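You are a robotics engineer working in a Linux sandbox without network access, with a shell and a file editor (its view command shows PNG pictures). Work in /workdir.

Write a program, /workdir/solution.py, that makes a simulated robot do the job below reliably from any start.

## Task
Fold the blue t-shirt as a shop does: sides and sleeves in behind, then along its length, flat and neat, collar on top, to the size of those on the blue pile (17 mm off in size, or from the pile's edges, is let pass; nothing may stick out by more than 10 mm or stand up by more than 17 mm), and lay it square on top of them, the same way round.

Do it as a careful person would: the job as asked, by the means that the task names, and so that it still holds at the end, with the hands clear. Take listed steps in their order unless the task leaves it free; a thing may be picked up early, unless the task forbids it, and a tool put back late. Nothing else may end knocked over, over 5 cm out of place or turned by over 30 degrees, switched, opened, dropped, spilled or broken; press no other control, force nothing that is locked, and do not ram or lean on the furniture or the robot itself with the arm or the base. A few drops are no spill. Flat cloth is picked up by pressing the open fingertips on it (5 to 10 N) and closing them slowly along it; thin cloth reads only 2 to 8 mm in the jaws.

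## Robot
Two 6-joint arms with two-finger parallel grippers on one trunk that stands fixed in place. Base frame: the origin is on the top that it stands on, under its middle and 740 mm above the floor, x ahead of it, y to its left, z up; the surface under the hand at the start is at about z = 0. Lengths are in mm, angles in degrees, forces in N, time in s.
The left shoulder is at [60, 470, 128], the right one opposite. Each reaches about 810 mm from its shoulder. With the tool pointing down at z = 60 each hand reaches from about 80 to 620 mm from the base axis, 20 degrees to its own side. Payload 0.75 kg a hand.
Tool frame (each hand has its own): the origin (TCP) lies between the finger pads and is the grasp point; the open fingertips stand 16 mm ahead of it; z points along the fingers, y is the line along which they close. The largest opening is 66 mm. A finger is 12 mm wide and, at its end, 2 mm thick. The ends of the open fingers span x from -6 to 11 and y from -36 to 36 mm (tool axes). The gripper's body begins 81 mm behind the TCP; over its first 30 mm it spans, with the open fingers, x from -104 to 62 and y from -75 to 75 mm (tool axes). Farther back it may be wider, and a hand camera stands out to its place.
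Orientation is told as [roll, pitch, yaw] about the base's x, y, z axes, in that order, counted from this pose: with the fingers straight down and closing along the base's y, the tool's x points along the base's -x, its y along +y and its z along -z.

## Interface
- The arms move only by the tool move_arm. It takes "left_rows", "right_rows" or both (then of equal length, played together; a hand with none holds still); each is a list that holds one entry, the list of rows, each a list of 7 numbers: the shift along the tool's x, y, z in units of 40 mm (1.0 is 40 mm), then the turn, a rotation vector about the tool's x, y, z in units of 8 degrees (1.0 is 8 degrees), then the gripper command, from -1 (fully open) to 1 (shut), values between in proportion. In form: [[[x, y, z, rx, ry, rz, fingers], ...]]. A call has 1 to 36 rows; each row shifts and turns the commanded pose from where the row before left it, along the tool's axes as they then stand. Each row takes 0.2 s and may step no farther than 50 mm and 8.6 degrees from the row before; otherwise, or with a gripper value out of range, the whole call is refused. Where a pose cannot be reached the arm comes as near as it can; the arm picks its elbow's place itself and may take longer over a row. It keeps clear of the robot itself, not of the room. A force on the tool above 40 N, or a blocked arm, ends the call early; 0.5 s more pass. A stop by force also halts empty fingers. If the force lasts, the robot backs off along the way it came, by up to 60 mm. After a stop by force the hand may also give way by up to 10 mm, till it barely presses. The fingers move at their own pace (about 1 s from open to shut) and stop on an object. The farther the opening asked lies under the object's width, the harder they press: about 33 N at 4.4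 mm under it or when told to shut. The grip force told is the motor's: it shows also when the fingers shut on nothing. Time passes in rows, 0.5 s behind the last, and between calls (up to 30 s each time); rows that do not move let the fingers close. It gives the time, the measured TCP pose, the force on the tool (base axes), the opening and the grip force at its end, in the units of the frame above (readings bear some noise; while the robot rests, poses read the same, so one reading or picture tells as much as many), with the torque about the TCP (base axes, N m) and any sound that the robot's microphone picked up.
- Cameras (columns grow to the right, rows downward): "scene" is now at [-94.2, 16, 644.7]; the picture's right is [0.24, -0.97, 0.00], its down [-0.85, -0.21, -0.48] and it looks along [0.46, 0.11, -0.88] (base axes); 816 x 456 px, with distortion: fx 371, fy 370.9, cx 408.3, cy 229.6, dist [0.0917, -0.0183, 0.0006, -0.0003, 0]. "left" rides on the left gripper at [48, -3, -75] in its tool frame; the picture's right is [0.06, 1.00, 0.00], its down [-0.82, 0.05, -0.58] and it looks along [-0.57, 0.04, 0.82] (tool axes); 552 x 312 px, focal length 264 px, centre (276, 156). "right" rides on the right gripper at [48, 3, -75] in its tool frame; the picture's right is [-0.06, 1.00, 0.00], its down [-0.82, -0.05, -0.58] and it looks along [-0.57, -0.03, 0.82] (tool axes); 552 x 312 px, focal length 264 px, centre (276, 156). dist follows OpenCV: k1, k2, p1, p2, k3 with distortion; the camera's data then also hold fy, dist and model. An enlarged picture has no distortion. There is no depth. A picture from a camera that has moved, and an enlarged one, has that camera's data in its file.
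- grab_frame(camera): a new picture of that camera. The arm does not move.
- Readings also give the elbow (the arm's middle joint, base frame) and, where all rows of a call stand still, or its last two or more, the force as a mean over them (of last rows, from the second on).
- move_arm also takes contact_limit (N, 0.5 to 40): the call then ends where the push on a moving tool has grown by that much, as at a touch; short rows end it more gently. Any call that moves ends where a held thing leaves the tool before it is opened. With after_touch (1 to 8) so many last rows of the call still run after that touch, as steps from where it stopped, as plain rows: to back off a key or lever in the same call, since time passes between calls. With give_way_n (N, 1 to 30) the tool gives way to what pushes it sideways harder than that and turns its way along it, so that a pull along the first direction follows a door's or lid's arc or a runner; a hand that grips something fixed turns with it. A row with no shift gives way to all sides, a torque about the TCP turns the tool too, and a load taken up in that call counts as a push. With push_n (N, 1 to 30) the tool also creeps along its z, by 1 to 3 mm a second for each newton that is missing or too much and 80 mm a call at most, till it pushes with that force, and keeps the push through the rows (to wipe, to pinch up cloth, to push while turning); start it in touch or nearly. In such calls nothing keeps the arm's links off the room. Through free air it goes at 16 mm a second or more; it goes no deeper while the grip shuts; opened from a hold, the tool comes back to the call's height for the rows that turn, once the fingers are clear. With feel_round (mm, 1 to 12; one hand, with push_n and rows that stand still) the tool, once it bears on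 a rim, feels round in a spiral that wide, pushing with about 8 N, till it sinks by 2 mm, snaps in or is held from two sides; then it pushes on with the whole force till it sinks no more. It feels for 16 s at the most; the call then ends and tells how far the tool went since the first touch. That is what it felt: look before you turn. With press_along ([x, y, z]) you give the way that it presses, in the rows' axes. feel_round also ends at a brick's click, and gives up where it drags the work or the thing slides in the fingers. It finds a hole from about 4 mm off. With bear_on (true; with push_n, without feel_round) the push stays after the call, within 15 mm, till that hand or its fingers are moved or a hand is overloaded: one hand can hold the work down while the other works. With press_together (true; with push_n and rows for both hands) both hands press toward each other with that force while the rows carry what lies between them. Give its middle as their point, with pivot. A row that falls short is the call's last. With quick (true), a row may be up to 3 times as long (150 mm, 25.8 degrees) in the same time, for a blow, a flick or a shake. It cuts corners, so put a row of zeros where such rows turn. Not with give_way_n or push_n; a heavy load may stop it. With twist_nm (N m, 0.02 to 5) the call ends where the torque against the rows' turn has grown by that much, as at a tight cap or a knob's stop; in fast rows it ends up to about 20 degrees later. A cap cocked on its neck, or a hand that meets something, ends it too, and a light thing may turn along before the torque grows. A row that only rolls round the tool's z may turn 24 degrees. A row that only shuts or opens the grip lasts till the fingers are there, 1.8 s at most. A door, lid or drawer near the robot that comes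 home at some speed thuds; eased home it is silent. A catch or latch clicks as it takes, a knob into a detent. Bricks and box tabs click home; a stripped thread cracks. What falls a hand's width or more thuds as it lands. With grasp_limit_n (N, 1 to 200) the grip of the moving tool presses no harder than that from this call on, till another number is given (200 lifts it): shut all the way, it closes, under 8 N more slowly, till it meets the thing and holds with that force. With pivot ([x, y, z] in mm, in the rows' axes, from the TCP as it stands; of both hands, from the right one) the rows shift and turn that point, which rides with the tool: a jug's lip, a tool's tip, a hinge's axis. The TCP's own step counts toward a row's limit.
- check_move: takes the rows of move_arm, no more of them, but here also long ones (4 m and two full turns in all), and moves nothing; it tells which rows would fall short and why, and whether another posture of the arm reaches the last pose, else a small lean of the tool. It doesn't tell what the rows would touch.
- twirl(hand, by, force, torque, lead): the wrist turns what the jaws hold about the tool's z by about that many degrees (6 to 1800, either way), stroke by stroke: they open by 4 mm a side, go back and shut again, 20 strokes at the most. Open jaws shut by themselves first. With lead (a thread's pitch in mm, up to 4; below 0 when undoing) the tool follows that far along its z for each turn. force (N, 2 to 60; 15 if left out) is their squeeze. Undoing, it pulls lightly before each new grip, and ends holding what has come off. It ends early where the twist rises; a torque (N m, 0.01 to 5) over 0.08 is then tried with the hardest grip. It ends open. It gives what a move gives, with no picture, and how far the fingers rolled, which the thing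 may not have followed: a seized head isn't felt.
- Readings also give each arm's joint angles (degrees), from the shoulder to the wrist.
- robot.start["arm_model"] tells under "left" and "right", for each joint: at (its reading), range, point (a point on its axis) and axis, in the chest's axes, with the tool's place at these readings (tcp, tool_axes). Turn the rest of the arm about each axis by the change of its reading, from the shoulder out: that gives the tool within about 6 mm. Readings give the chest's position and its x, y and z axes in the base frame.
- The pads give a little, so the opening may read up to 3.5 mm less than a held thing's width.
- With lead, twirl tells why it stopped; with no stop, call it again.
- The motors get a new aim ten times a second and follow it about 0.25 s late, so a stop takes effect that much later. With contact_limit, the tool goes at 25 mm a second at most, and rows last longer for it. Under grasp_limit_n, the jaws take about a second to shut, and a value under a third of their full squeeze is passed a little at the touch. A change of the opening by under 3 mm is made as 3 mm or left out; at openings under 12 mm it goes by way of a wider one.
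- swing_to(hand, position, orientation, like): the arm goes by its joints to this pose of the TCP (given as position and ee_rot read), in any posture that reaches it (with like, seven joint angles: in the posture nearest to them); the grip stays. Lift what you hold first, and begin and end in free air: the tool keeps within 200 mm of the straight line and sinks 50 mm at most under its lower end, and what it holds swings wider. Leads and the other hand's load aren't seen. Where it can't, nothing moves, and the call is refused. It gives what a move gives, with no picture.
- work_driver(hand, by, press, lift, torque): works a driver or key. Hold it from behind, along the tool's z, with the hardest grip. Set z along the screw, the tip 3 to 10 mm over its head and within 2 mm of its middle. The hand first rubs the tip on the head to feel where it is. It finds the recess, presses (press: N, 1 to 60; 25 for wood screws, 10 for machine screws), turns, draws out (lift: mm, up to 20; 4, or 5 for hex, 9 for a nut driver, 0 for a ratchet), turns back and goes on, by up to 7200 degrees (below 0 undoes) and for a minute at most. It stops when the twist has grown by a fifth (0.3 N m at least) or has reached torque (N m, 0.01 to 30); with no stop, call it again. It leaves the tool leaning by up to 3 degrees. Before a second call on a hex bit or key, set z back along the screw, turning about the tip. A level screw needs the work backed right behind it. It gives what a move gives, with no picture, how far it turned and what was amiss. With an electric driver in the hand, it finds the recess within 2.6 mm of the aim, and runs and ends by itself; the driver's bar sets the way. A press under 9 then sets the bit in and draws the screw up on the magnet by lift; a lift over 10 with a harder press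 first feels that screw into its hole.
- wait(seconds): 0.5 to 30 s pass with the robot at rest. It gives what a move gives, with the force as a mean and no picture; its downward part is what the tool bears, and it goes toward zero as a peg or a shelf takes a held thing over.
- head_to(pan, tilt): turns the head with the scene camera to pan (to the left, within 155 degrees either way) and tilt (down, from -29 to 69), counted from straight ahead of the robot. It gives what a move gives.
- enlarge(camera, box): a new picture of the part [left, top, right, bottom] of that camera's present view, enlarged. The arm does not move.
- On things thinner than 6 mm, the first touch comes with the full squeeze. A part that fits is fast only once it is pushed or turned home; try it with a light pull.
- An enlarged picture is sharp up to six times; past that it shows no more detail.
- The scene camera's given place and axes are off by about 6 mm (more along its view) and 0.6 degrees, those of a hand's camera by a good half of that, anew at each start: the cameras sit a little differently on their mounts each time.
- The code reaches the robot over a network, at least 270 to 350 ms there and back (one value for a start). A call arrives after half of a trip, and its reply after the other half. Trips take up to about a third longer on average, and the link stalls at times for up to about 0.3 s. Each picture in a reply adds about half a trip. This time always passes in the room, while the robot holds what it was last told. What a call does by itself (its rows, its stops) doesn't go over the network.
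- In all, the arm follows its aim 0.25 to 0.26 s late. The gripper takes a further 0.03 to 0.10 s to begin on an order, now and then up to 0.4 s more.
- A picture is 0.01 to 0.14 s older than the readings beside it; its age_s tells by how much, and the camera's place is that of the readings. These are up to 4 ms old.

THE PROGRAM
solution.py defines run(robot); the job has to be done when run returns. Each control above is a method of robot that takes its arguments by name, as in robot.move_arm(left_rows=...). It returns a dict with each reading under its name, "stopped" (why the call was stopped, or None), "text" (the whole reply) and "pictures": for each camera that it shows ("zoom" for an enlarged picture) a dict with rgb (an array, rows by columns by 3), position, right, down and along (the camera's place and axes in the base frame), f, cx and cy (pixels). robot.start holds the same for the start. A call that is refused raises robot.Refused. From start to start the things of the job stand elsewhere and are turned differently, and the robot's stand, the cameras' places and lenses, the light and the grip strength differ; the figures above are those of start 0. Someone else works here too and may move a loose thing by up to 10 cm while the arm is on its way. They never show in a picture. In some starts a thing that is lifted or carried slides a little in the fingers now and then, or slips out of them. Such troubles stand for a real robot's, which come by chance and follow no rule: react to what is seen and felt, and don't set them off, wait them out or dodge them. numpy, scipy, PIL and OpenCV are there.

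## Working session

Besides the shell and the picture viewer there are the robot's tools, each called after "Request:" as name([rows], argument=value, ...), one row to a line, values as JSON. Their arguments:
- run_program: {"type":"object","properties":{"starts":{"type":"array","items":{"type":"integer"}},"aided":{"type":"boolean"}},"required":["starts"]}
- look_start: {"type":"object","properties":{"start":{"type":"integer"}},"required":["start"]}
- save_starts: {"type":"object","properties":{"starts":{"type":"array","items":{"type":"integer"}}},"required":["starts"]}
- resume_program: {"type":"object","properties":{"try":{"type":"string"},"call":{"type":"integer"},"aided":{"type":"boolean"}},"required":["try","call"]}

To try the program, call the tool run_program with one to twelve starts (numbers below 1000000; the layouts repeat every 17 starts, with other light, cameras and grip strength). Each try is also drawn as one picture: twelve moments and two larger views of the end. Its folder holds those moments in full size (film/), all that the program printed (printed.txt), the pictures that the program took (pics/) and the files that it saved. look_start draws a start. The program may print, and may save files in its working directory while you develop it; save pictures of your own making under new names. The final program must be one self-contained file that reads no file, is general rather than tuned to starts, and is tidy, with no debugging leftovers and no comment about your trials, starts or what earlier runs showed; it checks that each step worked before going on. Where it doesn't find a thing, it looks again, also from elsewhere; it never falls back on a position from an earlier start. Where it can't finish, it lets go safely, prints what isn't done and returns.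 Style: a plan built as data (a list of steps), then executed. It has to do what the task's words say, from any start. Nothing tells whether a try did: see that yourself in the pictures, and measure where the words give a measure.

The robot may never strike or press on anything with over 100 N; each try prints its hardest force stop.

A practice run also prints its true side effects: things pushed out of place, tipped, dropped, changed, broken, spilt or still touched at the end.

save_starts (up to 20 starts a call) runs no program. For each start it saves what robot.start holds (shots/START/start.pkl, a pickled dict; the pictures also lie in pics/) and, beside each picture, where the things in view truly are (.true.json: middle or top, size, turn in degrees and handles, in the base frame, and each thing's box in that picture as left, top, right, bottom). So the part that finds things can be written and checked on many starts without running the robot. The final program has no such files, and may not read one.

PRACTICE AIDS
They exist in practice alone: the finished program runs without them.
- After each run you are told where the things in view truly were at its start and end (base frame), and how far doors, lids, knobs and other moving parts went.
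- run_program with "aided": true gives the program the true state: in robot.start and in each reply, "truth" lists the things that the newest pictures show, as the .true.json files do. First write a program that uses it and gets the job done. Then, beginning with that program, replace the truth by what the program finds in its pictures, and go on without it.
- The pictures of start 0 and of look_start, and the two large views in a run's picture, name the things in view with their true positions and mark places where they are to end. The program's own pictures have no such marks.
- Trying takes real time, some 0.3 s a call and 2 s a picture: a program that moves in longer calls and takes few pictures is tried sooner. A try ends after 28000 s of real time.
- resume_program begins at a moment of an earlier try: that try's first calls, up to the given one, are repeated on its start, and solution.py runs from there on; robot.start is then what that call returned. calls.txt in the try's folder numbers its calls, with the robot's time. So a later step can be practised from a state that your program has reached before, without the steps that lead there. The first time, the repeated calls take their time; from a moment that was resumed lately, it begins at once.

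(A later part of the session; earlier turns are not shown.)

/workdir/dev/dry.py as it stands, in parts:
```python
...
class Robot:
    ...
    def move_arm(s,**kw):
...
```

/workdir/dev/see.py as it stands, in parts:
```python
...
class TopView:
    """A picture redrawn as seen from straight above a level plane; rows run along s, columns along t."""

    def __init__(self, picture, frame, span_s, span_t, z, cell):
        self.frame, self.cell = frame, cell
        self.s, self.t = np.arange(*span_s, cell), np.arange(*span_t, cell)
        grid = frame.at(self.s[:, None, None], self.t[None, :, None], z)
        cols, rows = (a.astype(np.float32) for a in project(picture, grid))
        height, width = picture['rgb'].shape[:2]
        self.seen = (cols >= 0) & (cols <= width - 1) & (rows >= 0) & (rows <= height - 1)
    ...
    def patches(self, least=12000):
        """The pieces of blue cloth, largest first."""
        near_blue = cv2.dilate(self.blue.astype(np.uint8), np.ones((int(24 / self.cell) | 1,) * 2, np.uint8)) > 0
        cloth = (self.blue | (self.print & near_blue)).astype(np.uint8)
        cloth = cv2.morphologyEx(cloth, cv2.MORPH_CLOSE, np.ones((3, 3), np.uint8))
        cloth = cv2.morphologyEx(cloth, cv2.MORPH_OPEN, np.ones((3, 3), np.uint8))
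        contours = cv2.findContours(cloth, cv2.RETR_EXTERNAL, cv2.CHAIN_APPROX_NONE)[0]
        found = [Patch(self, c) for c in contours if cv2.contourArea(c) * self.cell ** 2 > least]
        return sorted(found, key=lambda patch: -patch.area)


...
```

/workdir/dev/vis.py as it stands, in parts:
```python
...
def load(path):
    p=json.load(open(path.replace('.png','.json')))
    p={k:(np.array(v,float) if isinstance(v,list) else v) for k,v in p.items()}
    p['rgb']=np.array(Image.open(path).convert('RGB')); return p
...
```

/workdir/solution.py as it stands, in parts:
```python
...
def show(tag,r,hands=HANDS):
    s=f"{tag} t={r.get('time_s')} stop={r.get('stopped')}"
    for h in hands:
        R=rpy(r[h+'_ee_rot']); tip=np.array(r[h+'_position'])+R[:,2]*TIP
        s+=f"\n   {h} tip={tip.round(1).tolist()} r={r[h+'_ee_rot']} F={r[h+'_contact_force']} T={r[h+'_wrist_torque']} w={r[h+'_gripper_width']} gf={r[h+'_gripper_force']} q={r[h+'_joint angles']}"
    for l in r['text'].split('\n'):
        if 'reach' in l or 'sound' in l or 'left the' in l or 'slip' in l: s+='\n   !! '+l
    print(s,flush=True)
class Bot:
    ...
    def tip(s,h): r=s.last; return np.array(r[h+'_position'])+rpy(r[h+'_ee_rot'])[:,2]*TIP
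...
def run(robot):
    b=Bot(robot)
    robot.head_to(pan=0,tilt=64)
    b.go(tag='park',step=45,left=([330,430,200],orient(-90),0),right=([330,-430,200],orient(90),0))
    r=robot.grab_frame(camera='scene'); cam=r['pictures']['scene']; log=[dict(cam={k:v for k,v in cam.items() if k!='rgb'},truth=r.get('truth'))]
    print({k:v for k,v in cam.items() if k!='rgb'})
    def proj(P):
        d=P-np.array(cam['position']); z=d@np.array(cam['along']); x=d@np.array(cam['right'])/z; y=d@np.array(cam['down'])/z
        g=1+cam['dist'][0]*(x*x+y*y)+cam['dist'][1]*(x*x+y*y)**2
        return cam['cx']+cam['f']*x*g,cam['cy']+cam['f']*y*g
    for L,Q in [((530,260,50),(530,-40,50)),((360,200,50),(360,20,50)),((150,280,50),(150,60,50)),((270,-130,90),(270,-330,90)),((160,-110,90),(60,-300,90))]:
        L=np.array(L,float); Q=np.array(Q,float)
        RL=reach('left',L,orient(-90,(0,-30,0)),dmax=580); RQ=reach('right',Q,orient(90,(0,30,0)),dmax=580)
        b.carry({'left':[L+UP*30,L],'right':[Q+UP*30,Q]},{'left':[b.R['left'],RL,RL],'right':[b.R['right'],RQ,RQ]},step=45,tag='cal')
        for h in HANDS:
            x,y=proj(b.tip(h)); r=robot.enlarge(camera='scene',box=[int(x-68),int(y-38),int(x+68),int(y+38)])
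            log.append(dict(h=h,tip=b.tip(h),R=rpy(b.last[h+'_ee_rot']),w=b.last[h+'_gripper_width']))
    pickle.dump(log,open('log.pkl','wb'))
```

View /tmp/t.png

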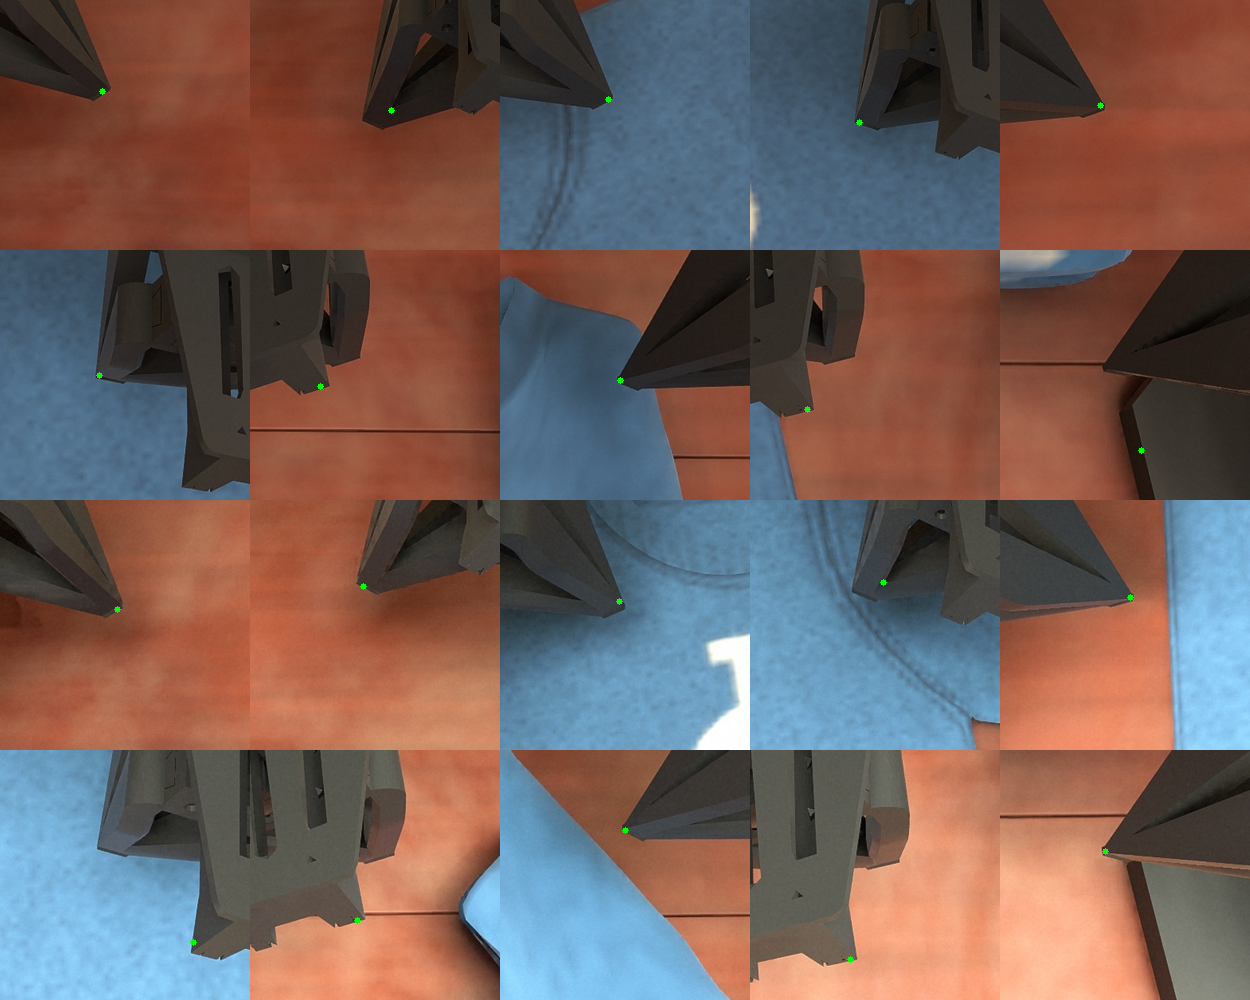

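```bash
cd /workdir; mkdir -p src; cat > src/1_geometry.py <<'E'
from collections import namedtuple

import cv2
import numpy as np
from scipy.spatial import cKDTree

UP = np.array([0.0, 0.0, 1.0])
LEVEL = np.array([1.0, 1.0, 0.0])


# ---------------------------------------------------------------- geometry

def rotation(degrees):
    return cv2.Rodrigues(np.radians(np.asarray(degrees, float)))[0]


def turn_between(a, b):
    """The rotation vector, in a's own axes, that takes axes a to axes b."""
    return np.degrees(cv2.Rodrigues(a.T @ b)[0].ravel())


def heading(angle):
    return np.array([np.cos(np.radians(angle)), np.sin(np.radians(angle)), 0.0])


def bearing(vector):
    return float(np.degrees(np.arctan2(vector[1], vector[0])))


def wrap(angle):
    return (angle + 180) % 360 - 180


class Frame:
    """A place on the table: s runs toward the collar, t to its left."""

    def __init__(self, origin, yaw):
        self.origin = np.array([origin[0], origin[1], 0.0])
        self.yaw = float(wrap(yaw))
        self.along, self.across = heading(yaw), heading(yaw + 90)

    def at(self, s, t, z=0.0):
        return self.origin + s * self.along + t * self.across + z * UP

    def local(self, points):
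        return (np.asarray(points)[..., :2] - self.origin[:2]) @ np.array([self.along[:2], self.across[:2]]).T

    def moved(self, s=0.0, t=0.0, turn=0.0):
        return Frame(self.at(s, t), self.yaw + turn)


BASE = Frame((0, 0), 0)


class Outline:
    """A closed polygon that tells how far points lie off it."""

    def __init__(self, corners):
        points, normals = [], []
        for a, b in zip(corners, np.roll(corners, -1, axis=0)):
            length = max(np.linalg.norm(b - a), 1e-6)
            count = int(length / 2) + 1
            points.append(a + (np.arange(count)[:, None] + 0.5) / count * (b - a))
            normals.append(np.tile([a[1] - b[1], b[0] - a[0]], (count, 1)) / length)
        self.points, self.normals = np.vstack(points), np.vstack(normals)
        self.tree = cKDTree(self.points)

    def distance(self, points):
        return self.tree.query(points)[0]

    def fit(self, place, spread, noise=1.0, rounds=12):
        """The numbers x, each about spread in size, for which the points place(x) lie on the outline."""
        spread = np.asarray(spread, float)
        x = np.zeros(len(spread))
        for tolerance in np.geomspace(20, 2, rounds):
            points = place(x * spread)
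            distance, nearest = self.tree.query(points)
            normal = self.normals[nearest]
            weight = 1 / noise / np.hypot(1, distance / noise / tolerance) ** 2
            miss = ((points - self.points[nearest]) * normal).sum(1) * weight
            slope = np.array([((place((x + 0.01 * e) * spread) - points) * normal).sum(1) * weight / 0.01
                              for e in np.eye(len(x))])
            share = min(1.0, 40 / len(points))
            x -= np.linalg.solve(share * slope @ slope.T + np.eye(len(x)), share * slope @ miss + x)
        return x * spread

E
cat > src/2_vision.py <<'E'

# ---------------------------------------------------------------- vision

HALF_SHIRT = [(0, 167), (262, 167), (248, 204), (338, 258), (397, 165), (417, 120), (436, 68), (450, 54), (438, 30)]
SHIRT = np.array(HALF_SHIRT + [(434, 0)] + [(s, -t) for s, t in HALF_SHIRT[::-1]], float)


class Picture:
    """A picture with its camera; fix shifts and turns the camera, in its own axes."""

    def __init__(self, data, fix=np.zeros(6)):
        self.data, self.rgb = data, np.ascontiguousarray(data['rgb'])
        axes = np.array([data['right'], data['down'], data['along']], float).T
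        self.position = np.asarray(data['position'], float) + axes @ fix[:3]
        self.axes = axes @ rotation(fix[3:])
        self.focal = np.array([data['f'], data.get('fy') or data['f']], float)
        self.centre = np.array([data['cx'], data['cy']], float)

    def project(self, points):
        ray = (points - self.position) @ self.axes
        flat = ray[..., :2] / np.maximum(ray[..., 2:], 1e-3)
        if self.data.get('dist') is not None:
            k1, k2 = self.data['dist'][:2]
            r2 = np.minimum((flat ** 2).sum(-1, keepdims=True), 4.0)
            flat = flat * (1 + r2 * (k1 + r2 * k2))
        return self.centre + self.focal * flat

    def rays(self, pixels):
        """For a picture without distortion."""
        return np.c_[(pixels - self.centre) / self.focal, np.ones(len(pixels))] @ self.axes.T


def meet_plane(position, rays, z):
    return position[:2] + rays[:, :2] * (z - position[2]) / np.minimum(rays[:, 2:], -1e-3)


def grown(mask, pixels):
    size = 2 * max(1, int(round(pixels))) + 1
    return cv2.dilate(mask.astype(np.uint8), np.ones((size, size), np.uint8)) > 0


def colours(rgb, blur=0.8):
    """Masks of blue cloth, of the cream print on it and of the wooden top."""
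    red, green, blue = cv2.GaussianBlur(rgb.astype(np.float32), (0, 0), blur).transpose(2, 0, 1)
    tint = (blue - red) / (blue + red + 20)
    deep = ~grown(tint < 0.1, 1)
    cloth = (tint > -0.08) & grown(deep, 3)
    wood = (tint < -0.2) & (green < 0.75 * red)
    level = np.median(green[deep]) if deep.any() else 255
    return cloth, (red > 1.25 * level) & (green > 0.85 * red), wood


class TopView:
    """A picture redrawn as seen from straight above a level plane; rows run along s, columns along t."""

    def __init__(self, picture, frame, span_s, span_t, z, cell):
        self.frame, self.cell = frame, cell
        self.s, self.t = np.arange(*span_s, cell), np.arange(*span_t, cell)
        pixels = picture.project(frame.at(self.s[:, None, None], self.t[None, :, None], z))
        self.rgb = cv2.remap(picture.rgb, pixels.astype(np.float32), None, cv2.INTER_LINEAR)
        self.cloth, self.print, self.wood = colours(self.rgb)

    def points(self, rows, cols):
        return self.frame.at(self.s[0] + self.cell * rows[:, None], self.t[0] + self.cell * cols[:, None])[:, :2]

    def patches(self, least=12000):
        """The pieces of blue cloth, largest first."""
        mask = self.cloth | (self.print & grown(self.cloth, 12 / self.cell))
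        mask = ~grown(~grown(mask, 1), 1)
        contours = cv2.findContours(mask.astype(np.uint8), cv2.RETR_EXTERNAL, cv2.CHAIN_APPROX_NONE)[0]
        found = [Patch(self, c) for c in contours if cv2.contourArea(c) * self.cell ** 2 > least]
        return sorted(found, key=lambda patch: -patch.area)


class Patch:
    """A piece of blue cloth: its points, those of its print, and its edge (free where wood lies beside it)."""

    def __init__(self, view, contour):
        mask = cv2.drawContours(np.zeros(view.cloth.shape, np.uint8), [contour], -1, 1, -1) > 0
        cols, rows = contour[:, 0].T
        self.area = mask.sum() * view.cell ** 2
        self.body = view.points(*np.nonzero(mask))
        self.print = view.points(*np.nonzero(mask & view.print))
        self.centre = self.body.mean(0)
        self.edge = view.points(rows, cols)
        self.free = grown(view.wood, 6 / view.cell)[rows, cols]
        cols, rows = cv2.approxPolyDP(contour, 1.0, True)[:, 0].T
        self.corners = view.points(rows, cols)


def fit_shape(points, shape, frame, rounds=12):
    """Moves frame till the points lie on shape; gives it and the mean miss."""
    middle = shape.points.mean(0)

    def moved(x):
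        return frame.moved(*(middle + x[:2]), x[2]).moved(*-middle)

    found = moved(shape.fit(lambda x: moved(x).local(points), (60, 60, 20), rounds=rounds))
    return found, float(np.minimum(shape.distance(found.local(points)), 30).mean())


def fit_open_shirt(patch):
    shape, points = Outline(SHIRT), patch.edge[patch.free]
    tries = [fit_shape(points[::10], shape, Frame(patch.centre, yaw).moved(-227), 8) for yaw in range(0, 360, 30)]
    return fit_shape(points[::3], shape, min(tries, key=lambda fit: fit[1])[0])


def scene_fix(picture, patch, frame, z):
    """The shift and turn of the scene camera that give the open shirt its true shape."""
    edge = patch.edge[patch.free][::3]
    rays = (np.c_[edge, np.full(len(edge), z)] - picture.position) @ picture.axes

    def place(fix):
        fixed = Picture(picture.data, fix)
        return frame.local(meet_plane(fixed.position, rays @ fixed.axes.T, z))

    return Outline(SHIRT).fit(place, (5, 5, 9, 0.6, 0.6, 0.6), noise=0.7)


def hand_error(picture, tip, outline, z, height_spread):
    """How far a hand lies and is turned off its reading, from the cloth's edge in its camera; None if unseen."""
    cloth, _, wood = colours(picture.rgb, 1.0)
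    rows, cols = np.nonzero(cloth & grown(~cloth, 1) & grown(wood, 3))
    rays = picture.rays(np.c_[cols, rows])
    rays /= np.linalg.norm(rays, axis=1, keepdims=True)
    span = (z - picture.position[2]) / np.minimum(rays[:, 2], -1e-3)
    first = meet_plane(picture.position, rays, z)
    usable = np.flatnonzero((rays[:, 2] < -0.3) & (outline.distance(first) < 25 + 0.2 * np.linalg.norm(first - tip[:2], axis=1)))
    if len(usable) < 60:
        return None
    usable = usable[::len(usable) // 300 + 1]
    rays, noise = rays[usable], 0.6 + 0.006 * span[usable] / -rays[usable, 2]

    def place(x):
        turn = rotation(x[3:])
        return meet_plane(tip + x[:3] + turn @ (picture.position - tip), rays @ turn.T, z)

    error = outline.fit(place, (10, 10, height_spread, 3, 3, 3), noise, rounds=16)
    return error if np.median(outline.distance(place(error)) / noise) < 2 else None


class Panel:
    """A shirt with its sides folded in. Its frame lies at the middle of the end without the collar."""

    def __init__(self, patch, yaw):
        self.patch = patch
        frame = Frame(patch.centre, yaw)
        for _ in range(3):
            s, left, right = self.sides(frame)
            slope, offset = line_through(s, (left + right) / 2)
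            frame = frame.moved(0, offset, np.degrees(np.arctan(slope)))
        edge = frame.local(patch.edge)
        near = edge[(edge[:, 0] < 0) & (abs(edge[:, 1]) < 0.35 * np.median(left - right))]
        self.skew, start = line_through(near[:, 1], near[:, 0])
        self.frame = frame.moved(start)
        self.edge = self.frame.local(patch.edge)
        self.length = self.edge[:, 0].max()
        s, left, right = self.sides(self.frame)
        self.taper, self.base_width = line_through(s, left - right)
        self.width = self.width_at(self.length / 2)
        self.sticks_out = float((abs(self.edge[:, 1]) - self.width_at(self.edge[:, 0]) / 2).max())

    def sides(self, frame):
        edge = frame.local(self.patch.edge)
        stations = np.arange(edge[:, 0].min() + 25, edge[:, 0].max() - 40, 6.0)
        cuts = [edge[abs(edge[:, 0] - s) < 3, 1] for s in stations]
        return stations, np.array([cut.max() for cut in cuts]), np.array([cut.min() for cut in cuts])

    def width_at(self, s):
        return self.base_width + self.taper * s

    def corner(self, side, back, inset):
        """The point that lies inset from a side (+1 is left) and back from the collar end."""
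        beside = self.edge[abs(self.edge[:, 0] - (self.length - 25 - back)) < 20, 1]
        t = side * (np.median(side * beside[side * beside > 30]) - inset)
        return self.edge[abs(self.edge[:, 1] - t) < 2, 0].max() - back, t


def line_through(x, y):
    """Slope and offset of a line that ignores stray points."""
    weight = np.ones(len(x))
    for _ in range(6):
        slope, offset = np.polyfit(x, y, 1, w=weight)
        weight = 1 / np.hypot(1, (y - slope * x - offset) / 2)
    return float(slope), float(offset)


def collar_bearing(patch):
    """The way from the lettering to the top of the picture printed on a shirt."""
    spread = patch.print - patch.print.mean(0)
    yaws = np.arange(0, 180, 2)
    cells = set(map(tuple, np.round(spread / 4).astype(int)))
    mirrored = []
    for yaw in yaws:
        across = heading(yaw + 90)[:2]
        image = spread[::7] - 2 * np.outer(spread[::7] @ across, across)
        mirrored.append(sum(cell in cells for cell in map(tuple, np.round(image / 4).astype(int))))
    yaw = yaws[np.argmax(mirrored)]
    s, t = Frame((0, 0), yaw).local(spread).T
    return float(yaw if s[abs(t) > 0.65 * abs(t).max()].mean() < 0 else yaw - 180)

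E
cat > src/3_arms.py <<'E'

# ---------------------------------------------------------------- arms

HANDS = ('left', 'right')
SIDE = {'left': 1, 'right': -1}
DOWN = np.diag([-1.0, 1.0, -1.0])
FINGERTIP, WRIST_TO_TIP, UPPER_ARM, FOREARM = 16.0, 215.7, 305.9, 300.0
SHOULDER = {hand: np.array([60.0, 470.0 * SIDE[hand], 128.0]) for hand in HANDS}

Pose = namedtuple('Pose', 'tip axes')


def pointing(yaw, lean=0.0, sway=0.0):
    """Tool axes: fingers down, closing across yaw, leant to point along yaw, swayed to point to its left."""
    return rotation([0, 0, yaw]) @ rotation([sway, 0, 0]) @ rotation([0, -lean, 0]) @ DOWN


def tool_directions():
    a, b = (grid.ravel() for grid in np.meshgrid(*[np.arange(-100, 100.1, 2.5)] * 2))
    tilt = np.hypot(a, b)
    scale = np.sin(np.radians(tilt)) / np.maximum(tilt, 1e-9)
    return np.c_[a * scale, b * scale, -np.cos(np.radians(tilt))][tilt <= 100]


DIRECTIONS = tool_directions()


def slack(hand, tip, directions):
    """Room to spare, in mm, of an arm with its tool along each direction; below 0 it cannot get there."""
    shoulder = SHOULDER[hand]
    wrist = tip - directions * WRIST_TO_TIP - shoulder
    out = np.hypot(wrist[:, 0], wrist[:, 1])
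    stretch = np.hypot(out, wrist[:, 2])
    span = np.clip(stretch, 60, 605)
    upper = np.arctan2(out, wrist[:, 2]) - np.arccos((UPPER_ARM ** 2 + span ** 2 - FOREARM ** 2) / (2 * UPPER_ARM * span))
    lower = upper + np.pi - np.arccos((UPPER_ARM ** 2 + FOREARM ** 2 - span ** 2) / (2 * UPPER_ARM * FOREARM))
    way = wrist[:, :2] / out[:, None]
    forearm = np.c_[way * np.sin(lower)[:, None], np.cos(lower)]
    bend = np.degrees(np.arccos(np.clip((forearm * directions).sum(1), -1, 1)))
    past_mast = np.linalg.norm(shoulder[:2] + way * np.clip(-way @ shoulder[:2], 0, out)[:, None], axis=1)
    return np.min([590 - stretch, stretch - 170, out - 120, 3 * (120 - bend), 5 * (79 - np.degrees(upper)),
                   past_mast - 172], axis=0)


def within_reach(hand, pose):
    """The pose, leant no more than the arm needs to get there."""
    direction = pose.axes[:, 2]
    if slack(hand, pose.tip, direction[None])[0] >= 0:
        return pose
    best = DIRECTIONS[np.argmax(DIRECTIONS @ direction + 0.2 * np.minimum(slack(hand, pose.tip, DIRECTIONS), 0))]
    axis = np.cross(direction, best)
    sine = max(np.linalg.norm(axis), 1e-9)
    return Pose(pose.tip, rotation(axis / sine * np.degrees(np.arctan2(sine, direction @ best))) @ pose.axes)


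def pinch_pose(hand, tip, yaw, lean):
    """A reachable pose near the wanted yaw and lean that keeps both fingertips level."""
    options = [(turn, tilt) for turn in range(-45, 46, 3) for tilt in range(-36, 49, 3)]
    axes = np.array([pointing(yaw + turn, tilt) for turn, tilt in options])
    room = np.min([slack(hand, tip + z * UP, axes[:, :, 2]) for z in (-12, 45)], axis=0)
    cost = np.array([2 * abs(turn) + abs(tilt - lean) for turn, tilt in options]) - 20 * np.minimum(room, 0)
    return Pose(tip, axes[np.argmin(cost)])


def between(a, b, share):
    return Pose(a.tip + share * (b.tip - a.tip), a.axes @ rotation(share * turn_between(a.axes, b.axes)))


class Arms:
    """Moves the fingertips through the scene camera's frame; error is how far each truly lies off its reading."""

    def __init__(self, robot):
        self.robot, self.reading = robot, robot.start
        self.error = {hand: np.zeros(3) for hand in HANDS}
        self.aim = {hand: self.pose(hand) for hand in HANDS}
        self.gap = {hand: self.opening(hand) for hand in HANDS}

    def pose(self, hand):
        roll, pitch, yaw = self.reading[hand + '_ee_rot']
        axes = rotation([0, 0, yaw]) @ rotation([0, pitch, 0]) @ rotation([roll, 0, 0]) @ DOWN
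        return Pose(np.array(self.reading[hand + '_position']) + FINGERTIP * axes[:, 2] + self.error[hand], axes)

    def opening(self, hand):
        return self.reading[hand + '_gripper_width']

    def push(self, hand):
        return self.reading[hand + '_contact_force'][2]

    def correct(self, hand, shift):
        """Takes note that a hand lies off by shift from where it was thought to be."""
        self.error[hand] = self.error[hand] + shift
        self.aim[hand] = Pose(self.aim[hand].tip + shift, self.aim[hand].axes)

    def take_stock(self, hands):
        """Counts the next moves from where the hands have come to rest."""
        for hand in hands:
            self.aim[hand] = self.pose(hand)

    def play(self, tracks):
        """Runs equally long lists of (pose, gap), a row for each."""
        count = len(next(iter(tracks.values())))
        for first in range(0, count, 36):
            rows = {hand + '_rows': [[self.row(hand, *item) for item in track[first:first + 36]]]
                    for hand, track in tracks.items()}
            self.reading = self.robot.move_arm(**rows)
            log_move(self, tracks)  # DEV
            if self.reading['stopped']:
                self.take_stock(tracks)
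                return False
        return True

    def row(self, hand, pose, gap):
        last = self.aim[hand]
        shift = last.axes.T @ (pose.tip - last.tip - FINGERTIP * (pose.axes[:, 2] - last.axes[:, 2]))
        self.aim[hand], self.gap[hand] = pose, gap
        return [*map(float, shift / 40), *map(float, turn_between(last.axes, pose.axes) / 8), float(np.clip(1 - gap / 33, -1, 1))]

    def travel(self, paths, step=30.0, gap=None):
        """Takes the hands together through equally long lists of poses, leaning the tools where they must."""
        keys = {hand: [self.aim[hand]] for hand in paths}
        for hand, path in paths.items():
            for a, b in zip([self.aim[hand]] + path, path):
                keys[hand] += [within_reach(hand, between(a, b, share)) for share in (0.25, 0.5, 0.75, 1.0)]
        effort = np.max([[max(np.linalg.norm(b.tip - a.tip) / step, np.linalg.norm(turn_between(a.axes, b.axes)) / 7.5, 1e-4)
                          for a, b in zip(path, path[1:])] for path in keys.values()], axis=0)
        clock = np.r_[0, np.cumsum(effort)]
        marks = np.interp(np.linspace(0, clock[-1], int(np.ceil(clock[-1])) + 1)[1:], clock, np.arange(len(clock)))
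        starts = np.minimum(marks.astype(int), len(effort) - 1)
        return self.play({hand: [(between(path[i], path[i + 1], mark - i), self.gap[hand] if gap is None else gap)
                                 for i, mark in zip(starts, marks)] for hand, path in keys.items()})

    def shift(self, shifts, step=30.0, gap=None):
        return self.travel({hand: [Pose(self.aim[hand].tip + by, self.aim[hand].axes)] for hand, by in shifts.items()}, step, gap)

E
cat > src/4_exp.py <<'E'

import time, pickle
LOG = open('log.txt', 'w'); TAG = ['']; T0 = [time.time()]
def log(*a): print(*a, file=LOG, flush=True)
def tag(s): TAG[0] = s
def r1(a): return np.round(a, 1).tolist()
def log_move(arms, tracks):
    r = arms.reading; log(f"{TAG[0]} n={len(next(iter(tracks.values())))} t={r['time_s']} real={time.time()-T0[0]:.0f}" + (f" STOP {r['stopped']}" if r['stopped'] else ''))
    for h in tracks:
        p = arms.pose(h); log(f"   {h[0]} aim={r1(arms.aim[h].tip)} lag={r1(p.tip-arms.aim[h].tip)} F={r[h+'_contact_force']} w={r[h+'_gripper_width']} gf={r[h+'_gripper_force']} r={r[h+'_ee_rot']} q={np.round(r[h+'_joint angles']).astype(int).tolist()}")
    for l in r['text'].split('\n'):
        if any(k in l for k in ('reach', 'sound', 'left the', 'slip')): log('   !!', l)
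LAY = [(290,169),(291,87),(280,219),(299,110),(276,220),(277,122),(293,178),(289,208),(306,121),(286,111),(281,219),(288,166),(274,133),(262,162),(283,185),(276,142),(248,188)]

class Job:
    def __init__(self, robot):
        self.robot, self.arms, self.fix = robot, Arms(robot), np.zeros(6)
        self.whole = None

    def look(self, frame=BASE, span_s=(-140, 670), span_t=(-520, 560), z=2.0, cell=2.0):
        if self.whole is None:
            self.whole = self.robot.grab_frame(camera='scene')['pictures']['scene']
        corners = Picture(self.whole).project(np.array([frame.at(s, t, z) for s in span_s for t in span_t]))
        size = self.whole['rgb'].shape[1::-1]
        box = np.r_[np.clip(corners.min(0) - 8, 0, size), np.clip(corners.max(0) + 8, 0, size)]
        self.picture = Picture(self.robot.enlarge(camera='scene', box=[int(v) for v in box])['pictures']['zoom'], self.fix)
        return TopView(self.picture, frame, span_s, span_t, z, cell)

    def park(self):
        tag('park')
        a = self.arms
        a.travel({h: [Pose(a.aim[h].tip * LEVEL + max(a.aim[h].tip[2], 140) * UP, a.aim[h].axes), Pose(np.array([340.0, 440 * SIDE[h], 220]), pointing(-90 * SIDE[h]))] for h in HANDS}, 45)

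    def hand_picture(self, hand):
        data = dict(self.robot.grab_frame(camera=hand)['pictures'][hand])
        data['position'] = np.asarray(data['position'], float) + self.arms.error[hand]
        return Picture(data)

    def pinch(self, grips, gap, patch, thickness, force=7.0):
        a, outline = self.arms, Outline(patch.corners)
        def over(height): return {h: [Pose(p.tip + height * UP, p.axes)] for h, p in grips.items()}
        tag('over'); a.travel({h: over(110)[h] + over(50)[h] for h in grips}, 45, gap)
        for height in (30, 16):
            tag('hover'); a.travel(over(height), 20); a.take_stock(grips)
            for h in grips:
                e = hand_error(self.hand_picture(h), a.pose(h).tip, outline, thickness / 2, 5)
                log('   seen', h, None if e is None else r1(e), 'err', r1(a.error[h]))
                if e is not None: a.correct(h, e[:3] * LEVEL)
        rest = {h: np.clip(a.push(h), 3, 6) for h in grips}
        tag('press'); a.travel(over(-3), 8)
        for _ in range(5):
            miss = {h: rest[h] + force - a.push(h) for h in grips}
            if max(miss.values()) < 2: break
            a.shift({h: -UP * np.clip(miss[h] * .8, 2.5, 6) * (miss[h] >= 2) for h in grips}, 8)
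        for h in grips:
            a.correct(h, UP * (thickness * .3 - a.pose(h).tip[2]))
            e = hand_error(self.hand_picture(h), a.pose(h).tip, outline, thickness / 2, 2)
            log('   at contact', h, None if e is None else r1(e), 'off', r1(a.pose(h).tip - grips[h].tip), 'err', r1(a.error[h]))
        self.held = {h: a.pose(h).tip for h in grips}
        tag('close'); a.play({h: [(Pose(a.aim[h].tip - .15 * (k + 1) * UP, a.aim[h].axes), w) for k, w in enumerate((gap * .7, gap * .4, 0, 0))] for h in grips})
        for h in grips: self.hand_picture(h)

    def release(self, gap, rise=50):
        a = self.arms
        tag('open'); a.play({h: [(Pose(a.aim[h].tip + .2 * UP, a.aim[h].axes), gap)] for h in HANDS})
        tag('up'); a.shift({h: rise * UP for h in HANDS}, 20)

    def snap(self): self.robot.grab_frame(camera='scene')

    def panel(self, frame, span, z, name):
        view = self.look(frame, span, (-190, 190), z, 1.0)
        p = Panel(min(view.patches(), key=lambda q: np.linalg.norm(q.centre - frame.at(np.mean(span), 0)[:2])), frame.yaw)
        msg = f"{name}: o={r1(p.frame.origin[:2])} yaw={p.frame.yaw:.1f} L={p.length:.0f} w0={p.base_width:.0f} w1={p.width_at(p.length):.0f} out={p.sticks_out:.0f} skew={p.skew*180:.0f} print={r1(p.frame.local(p.patch.print).mean(0))}"
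        log(msg); print(msg)
        return p


def run(robot):
    j = Job(robot); a = j.arms
    robot.head_to(pan=0, tilt=64); j.park()
    j.whole = robot.grab_frame(camera='scene')['pictures']['scene']; pic = Picture(j.whole)
    patches = TopView(pic, BASE, (-140, 670), (-520, 560), 2, 2).patches()
    shirt, miss = fit_open_shirt(patches[0]); around = patches[1].centre
    patch = j.look(shirt, (-20, 470), (-280, 280), 2, 1.5).patches()[0]
    shirt, miss = fit_open_shirt(patch); j.fix = scene_fix(j.picture, patch, shirt, 2)
    patch = TopView(Picture(j.picture.data, j.fix), shirt, (-20, 470), (-280, 280), 2, 1.5).patches()[0]
    shirt, miss2 = fit_open_shirt(patch)
    k = int(np.argmin(np.linalg.norm(np.array(LAY) - shirt.at(232, 0)[:2], axis=1)))
    log('shirt', r1(shirt.origin), shirt.yaw, miss, miss2, 'fix', r1(j.fix), 'layout', k)
    pp = j.look(Frame(around, 0), (-200, 170), (-170, 200), 32, 1).patches()
    pp = min(pp, key=lambda q: np.linalg.norm(q.centre - around)); pile = Panel(pp, collar_bearing(pp))
    log('pile', r1(pile.frame.at(pile.length / 2, 0)), pile.frame.yaw, pile.length, pile.width, r1(pile.frame.local(pp.print).mean(0)))
    pickle.dump(j.fix, open('fix.pkl', 'wb'))
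    V = VARIANTS.get(k, VARIANTS[None]); print('variant', k, V)
    # sides
    grips = {'left': pinch_pose('left', shirt.at(404, -95, 2), shirt.yaw, 0), 'right': pinch_pose('right', shirt.at(16, -92, 2), shirt.yaw + 180, 15)}
    tag('turn'); a.travel({'left': [Pose(shirt.at(404, 60, 170), pointing(shirt.yaw))], 'right': [Pose(np.array([260., -80, 190]), pointing(120))]}, 45, 36)
    j.pinch(grips, 36, patch, 3)
    s_at = {h: shirt.local(j.held[h])[0] for h in HANDS}; log('held', {h: r1(shirt.local(j.held[h])) for h in HANDS})
    tag('raise'); a.shift({h: 50 * UP + 25 * shirt.across for h in HANDS}, 20)
    W = Frame((140, 105), 0)
    axes = {h: rotation([0, 0, -shirt.yaw]) @ grips[h].axes for h in HANDS}
    def line(keys, step=30): return a.travel({h: [Pose(W.at(s_at[h] - (4 if h == 'left' else 0), t - 95, z), axes[h]) for t, z in keys] for h in HANDS}, step)
    tag('hang'); line([(80, 220), (40, 370), (V['y'], 370)], 35)
    tag('lay1'); line([(190, 180)])
    tag('lay2'); line([(8, 8)], 25)
    j.release(22); j.park()
    strip = j.panel(W, (-40, 490), 4, 'strip')
    # length
    def corners(panel, back, z):
        return {h: pinch_pose(h, panel.frame.at(*panel.corner(SIDE[h], back, 15), z), panel.frame.yaw - 90 * SIDE[h], 27) for h in HANDS}
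    grips = corners(strip, 28, 8); j.pinch(grips, 38, strip.patch, 8)
    at = {h: strip.frame.local(j.held[h]) for h in HANDS}; log('held', {h: r1(at[h]) for h in HANDS})
    mid = np.mean([at[h] for h in HANDS], axis=0); free = mid[0] - 19
    F = Frame((0, 95), 0)
    def line(F, keys, step=30): return a.travel({h: [Pose(F.at(s + at[h][0] - mid[0], at[h][1] - SIDE[h] * 1.5, z), pointing(F.yaw - 90 * SIDE[h], 27, SIDE[h] * sw)) for s, z, sw in keys] for h in HANDS}, step)
    x1, z1, hem = V['peel']
    tag('raise'); a.shift({h: 45 * UP for h in HANDS}, 20)
    tag('lift'); line(F, [(x1, z1, 0)]); j.snap()
    x2 = hem - np.sqrt(max(free ** 2 - z1 ** 2, 0)) - 15
    if z1 < free: tag('peel'); line(F, [(x2, z1, 0)]); j.snap()
    fold = hem - 212
    tag('down'); line(F, [(fold + 12, free - 212 + 8, 0)]); j.snap()
    tag('over'); line(F, [(fold + 110, 95, V['sway']), (fold + 178, 38, V['sway'])], 25)
    j.look(F, (fold - 60, fold + 300), (-190, 190), 10, 1.0)
    tag('set'); line(F, [(fold + 180, 16, V['sway'])], 15)
    j.release(26); j.park()
    packet = j.panel(F, (fold - 80, fold + 320), 10, 'packet')
    # transfer
    grips = corners(packet, 40, 16); j.pinch(grips, 46, packet.patch, 16)
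    at = {h: packet.frame.local(j.held[h]) for h in HANDS}; log('held', {h: r1(at[h]) for h in HANDS})
    mid = np.mean([at[h] for h in HANDS], axis=0); free = mid[0] - 20
    P = pile.frame.moved((pile.length - packet.length) / 2)
    tag('raise'); a.shift({h: 45 * UP for h in HANDS}, 20)
    tag('lift'); line(packet.frame, [(mid[0] - 90, free + 75, 0)]); j.snap()
    tag('carry'); line(P, [(-10, free + 70, 0)]); j.snap()
    tag('lay'); line(P, [(free - 50, 110, V['sway']), (free, 72, V['sway'])], 25)
    j.look(P, (-60, 300), (-170, 170), 55, 1.0)
    tag('set'); line(P, [(free + 2, 54, V['sway'])], 15)
    j.release(36); j.park()
    j.look(P, (-60, 300), (-170, 170), 55, 1.0)
    print('time', a.reading['time_s'], 'real', round(time.time() - T0[0]))

A_, B_, C_ = (520, 405, 500), (580, 320, 470), (595, 270, 430)
VARIANTS = {None: dict(y=10, peel=C_, sway=0), 1: dict(y=10, peel=A_, sway=0), 2: dict(y=10, peel=A_, sway=25), 4: dict(y=10, peel=B_, sway=0), 6: dict(y=10, peel=B_, sway=25),
            7: dict(y=20, peel=B_, sway=25), 8: dict(y=20, peel=C_, sway=25), 9: dict(y=20, peel=C_, sway=0), 10: dict(y=20, peel=C_, sway=25)}
E
cat > build.sh <<'E'
cat src/1_geometry.py src/2_vision.py src/3_arms.py src/4_${1:-exp}.py > solution.py
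E
sh build.sh; python3 - <<'E'
import json
print([tuple(int(v) for v in [t for t in json.load(open(f'/workdir/shots/{i}/pics/000_scene.true.json'))['things'] if t['name']=='blue t-shirt'][0]['centre'][:2]) for i in range(17)])
E
```

```text
[(290, 169), (291, 87), (279, 216), (299, 110), (276, 220), (277, 122), (293, 178), (289, 208), (306, 121), (286, 111), (284, 219), (288, 166), (271, 131), (262, 162), (276, 171), (276, 142), (248, 188)]
```

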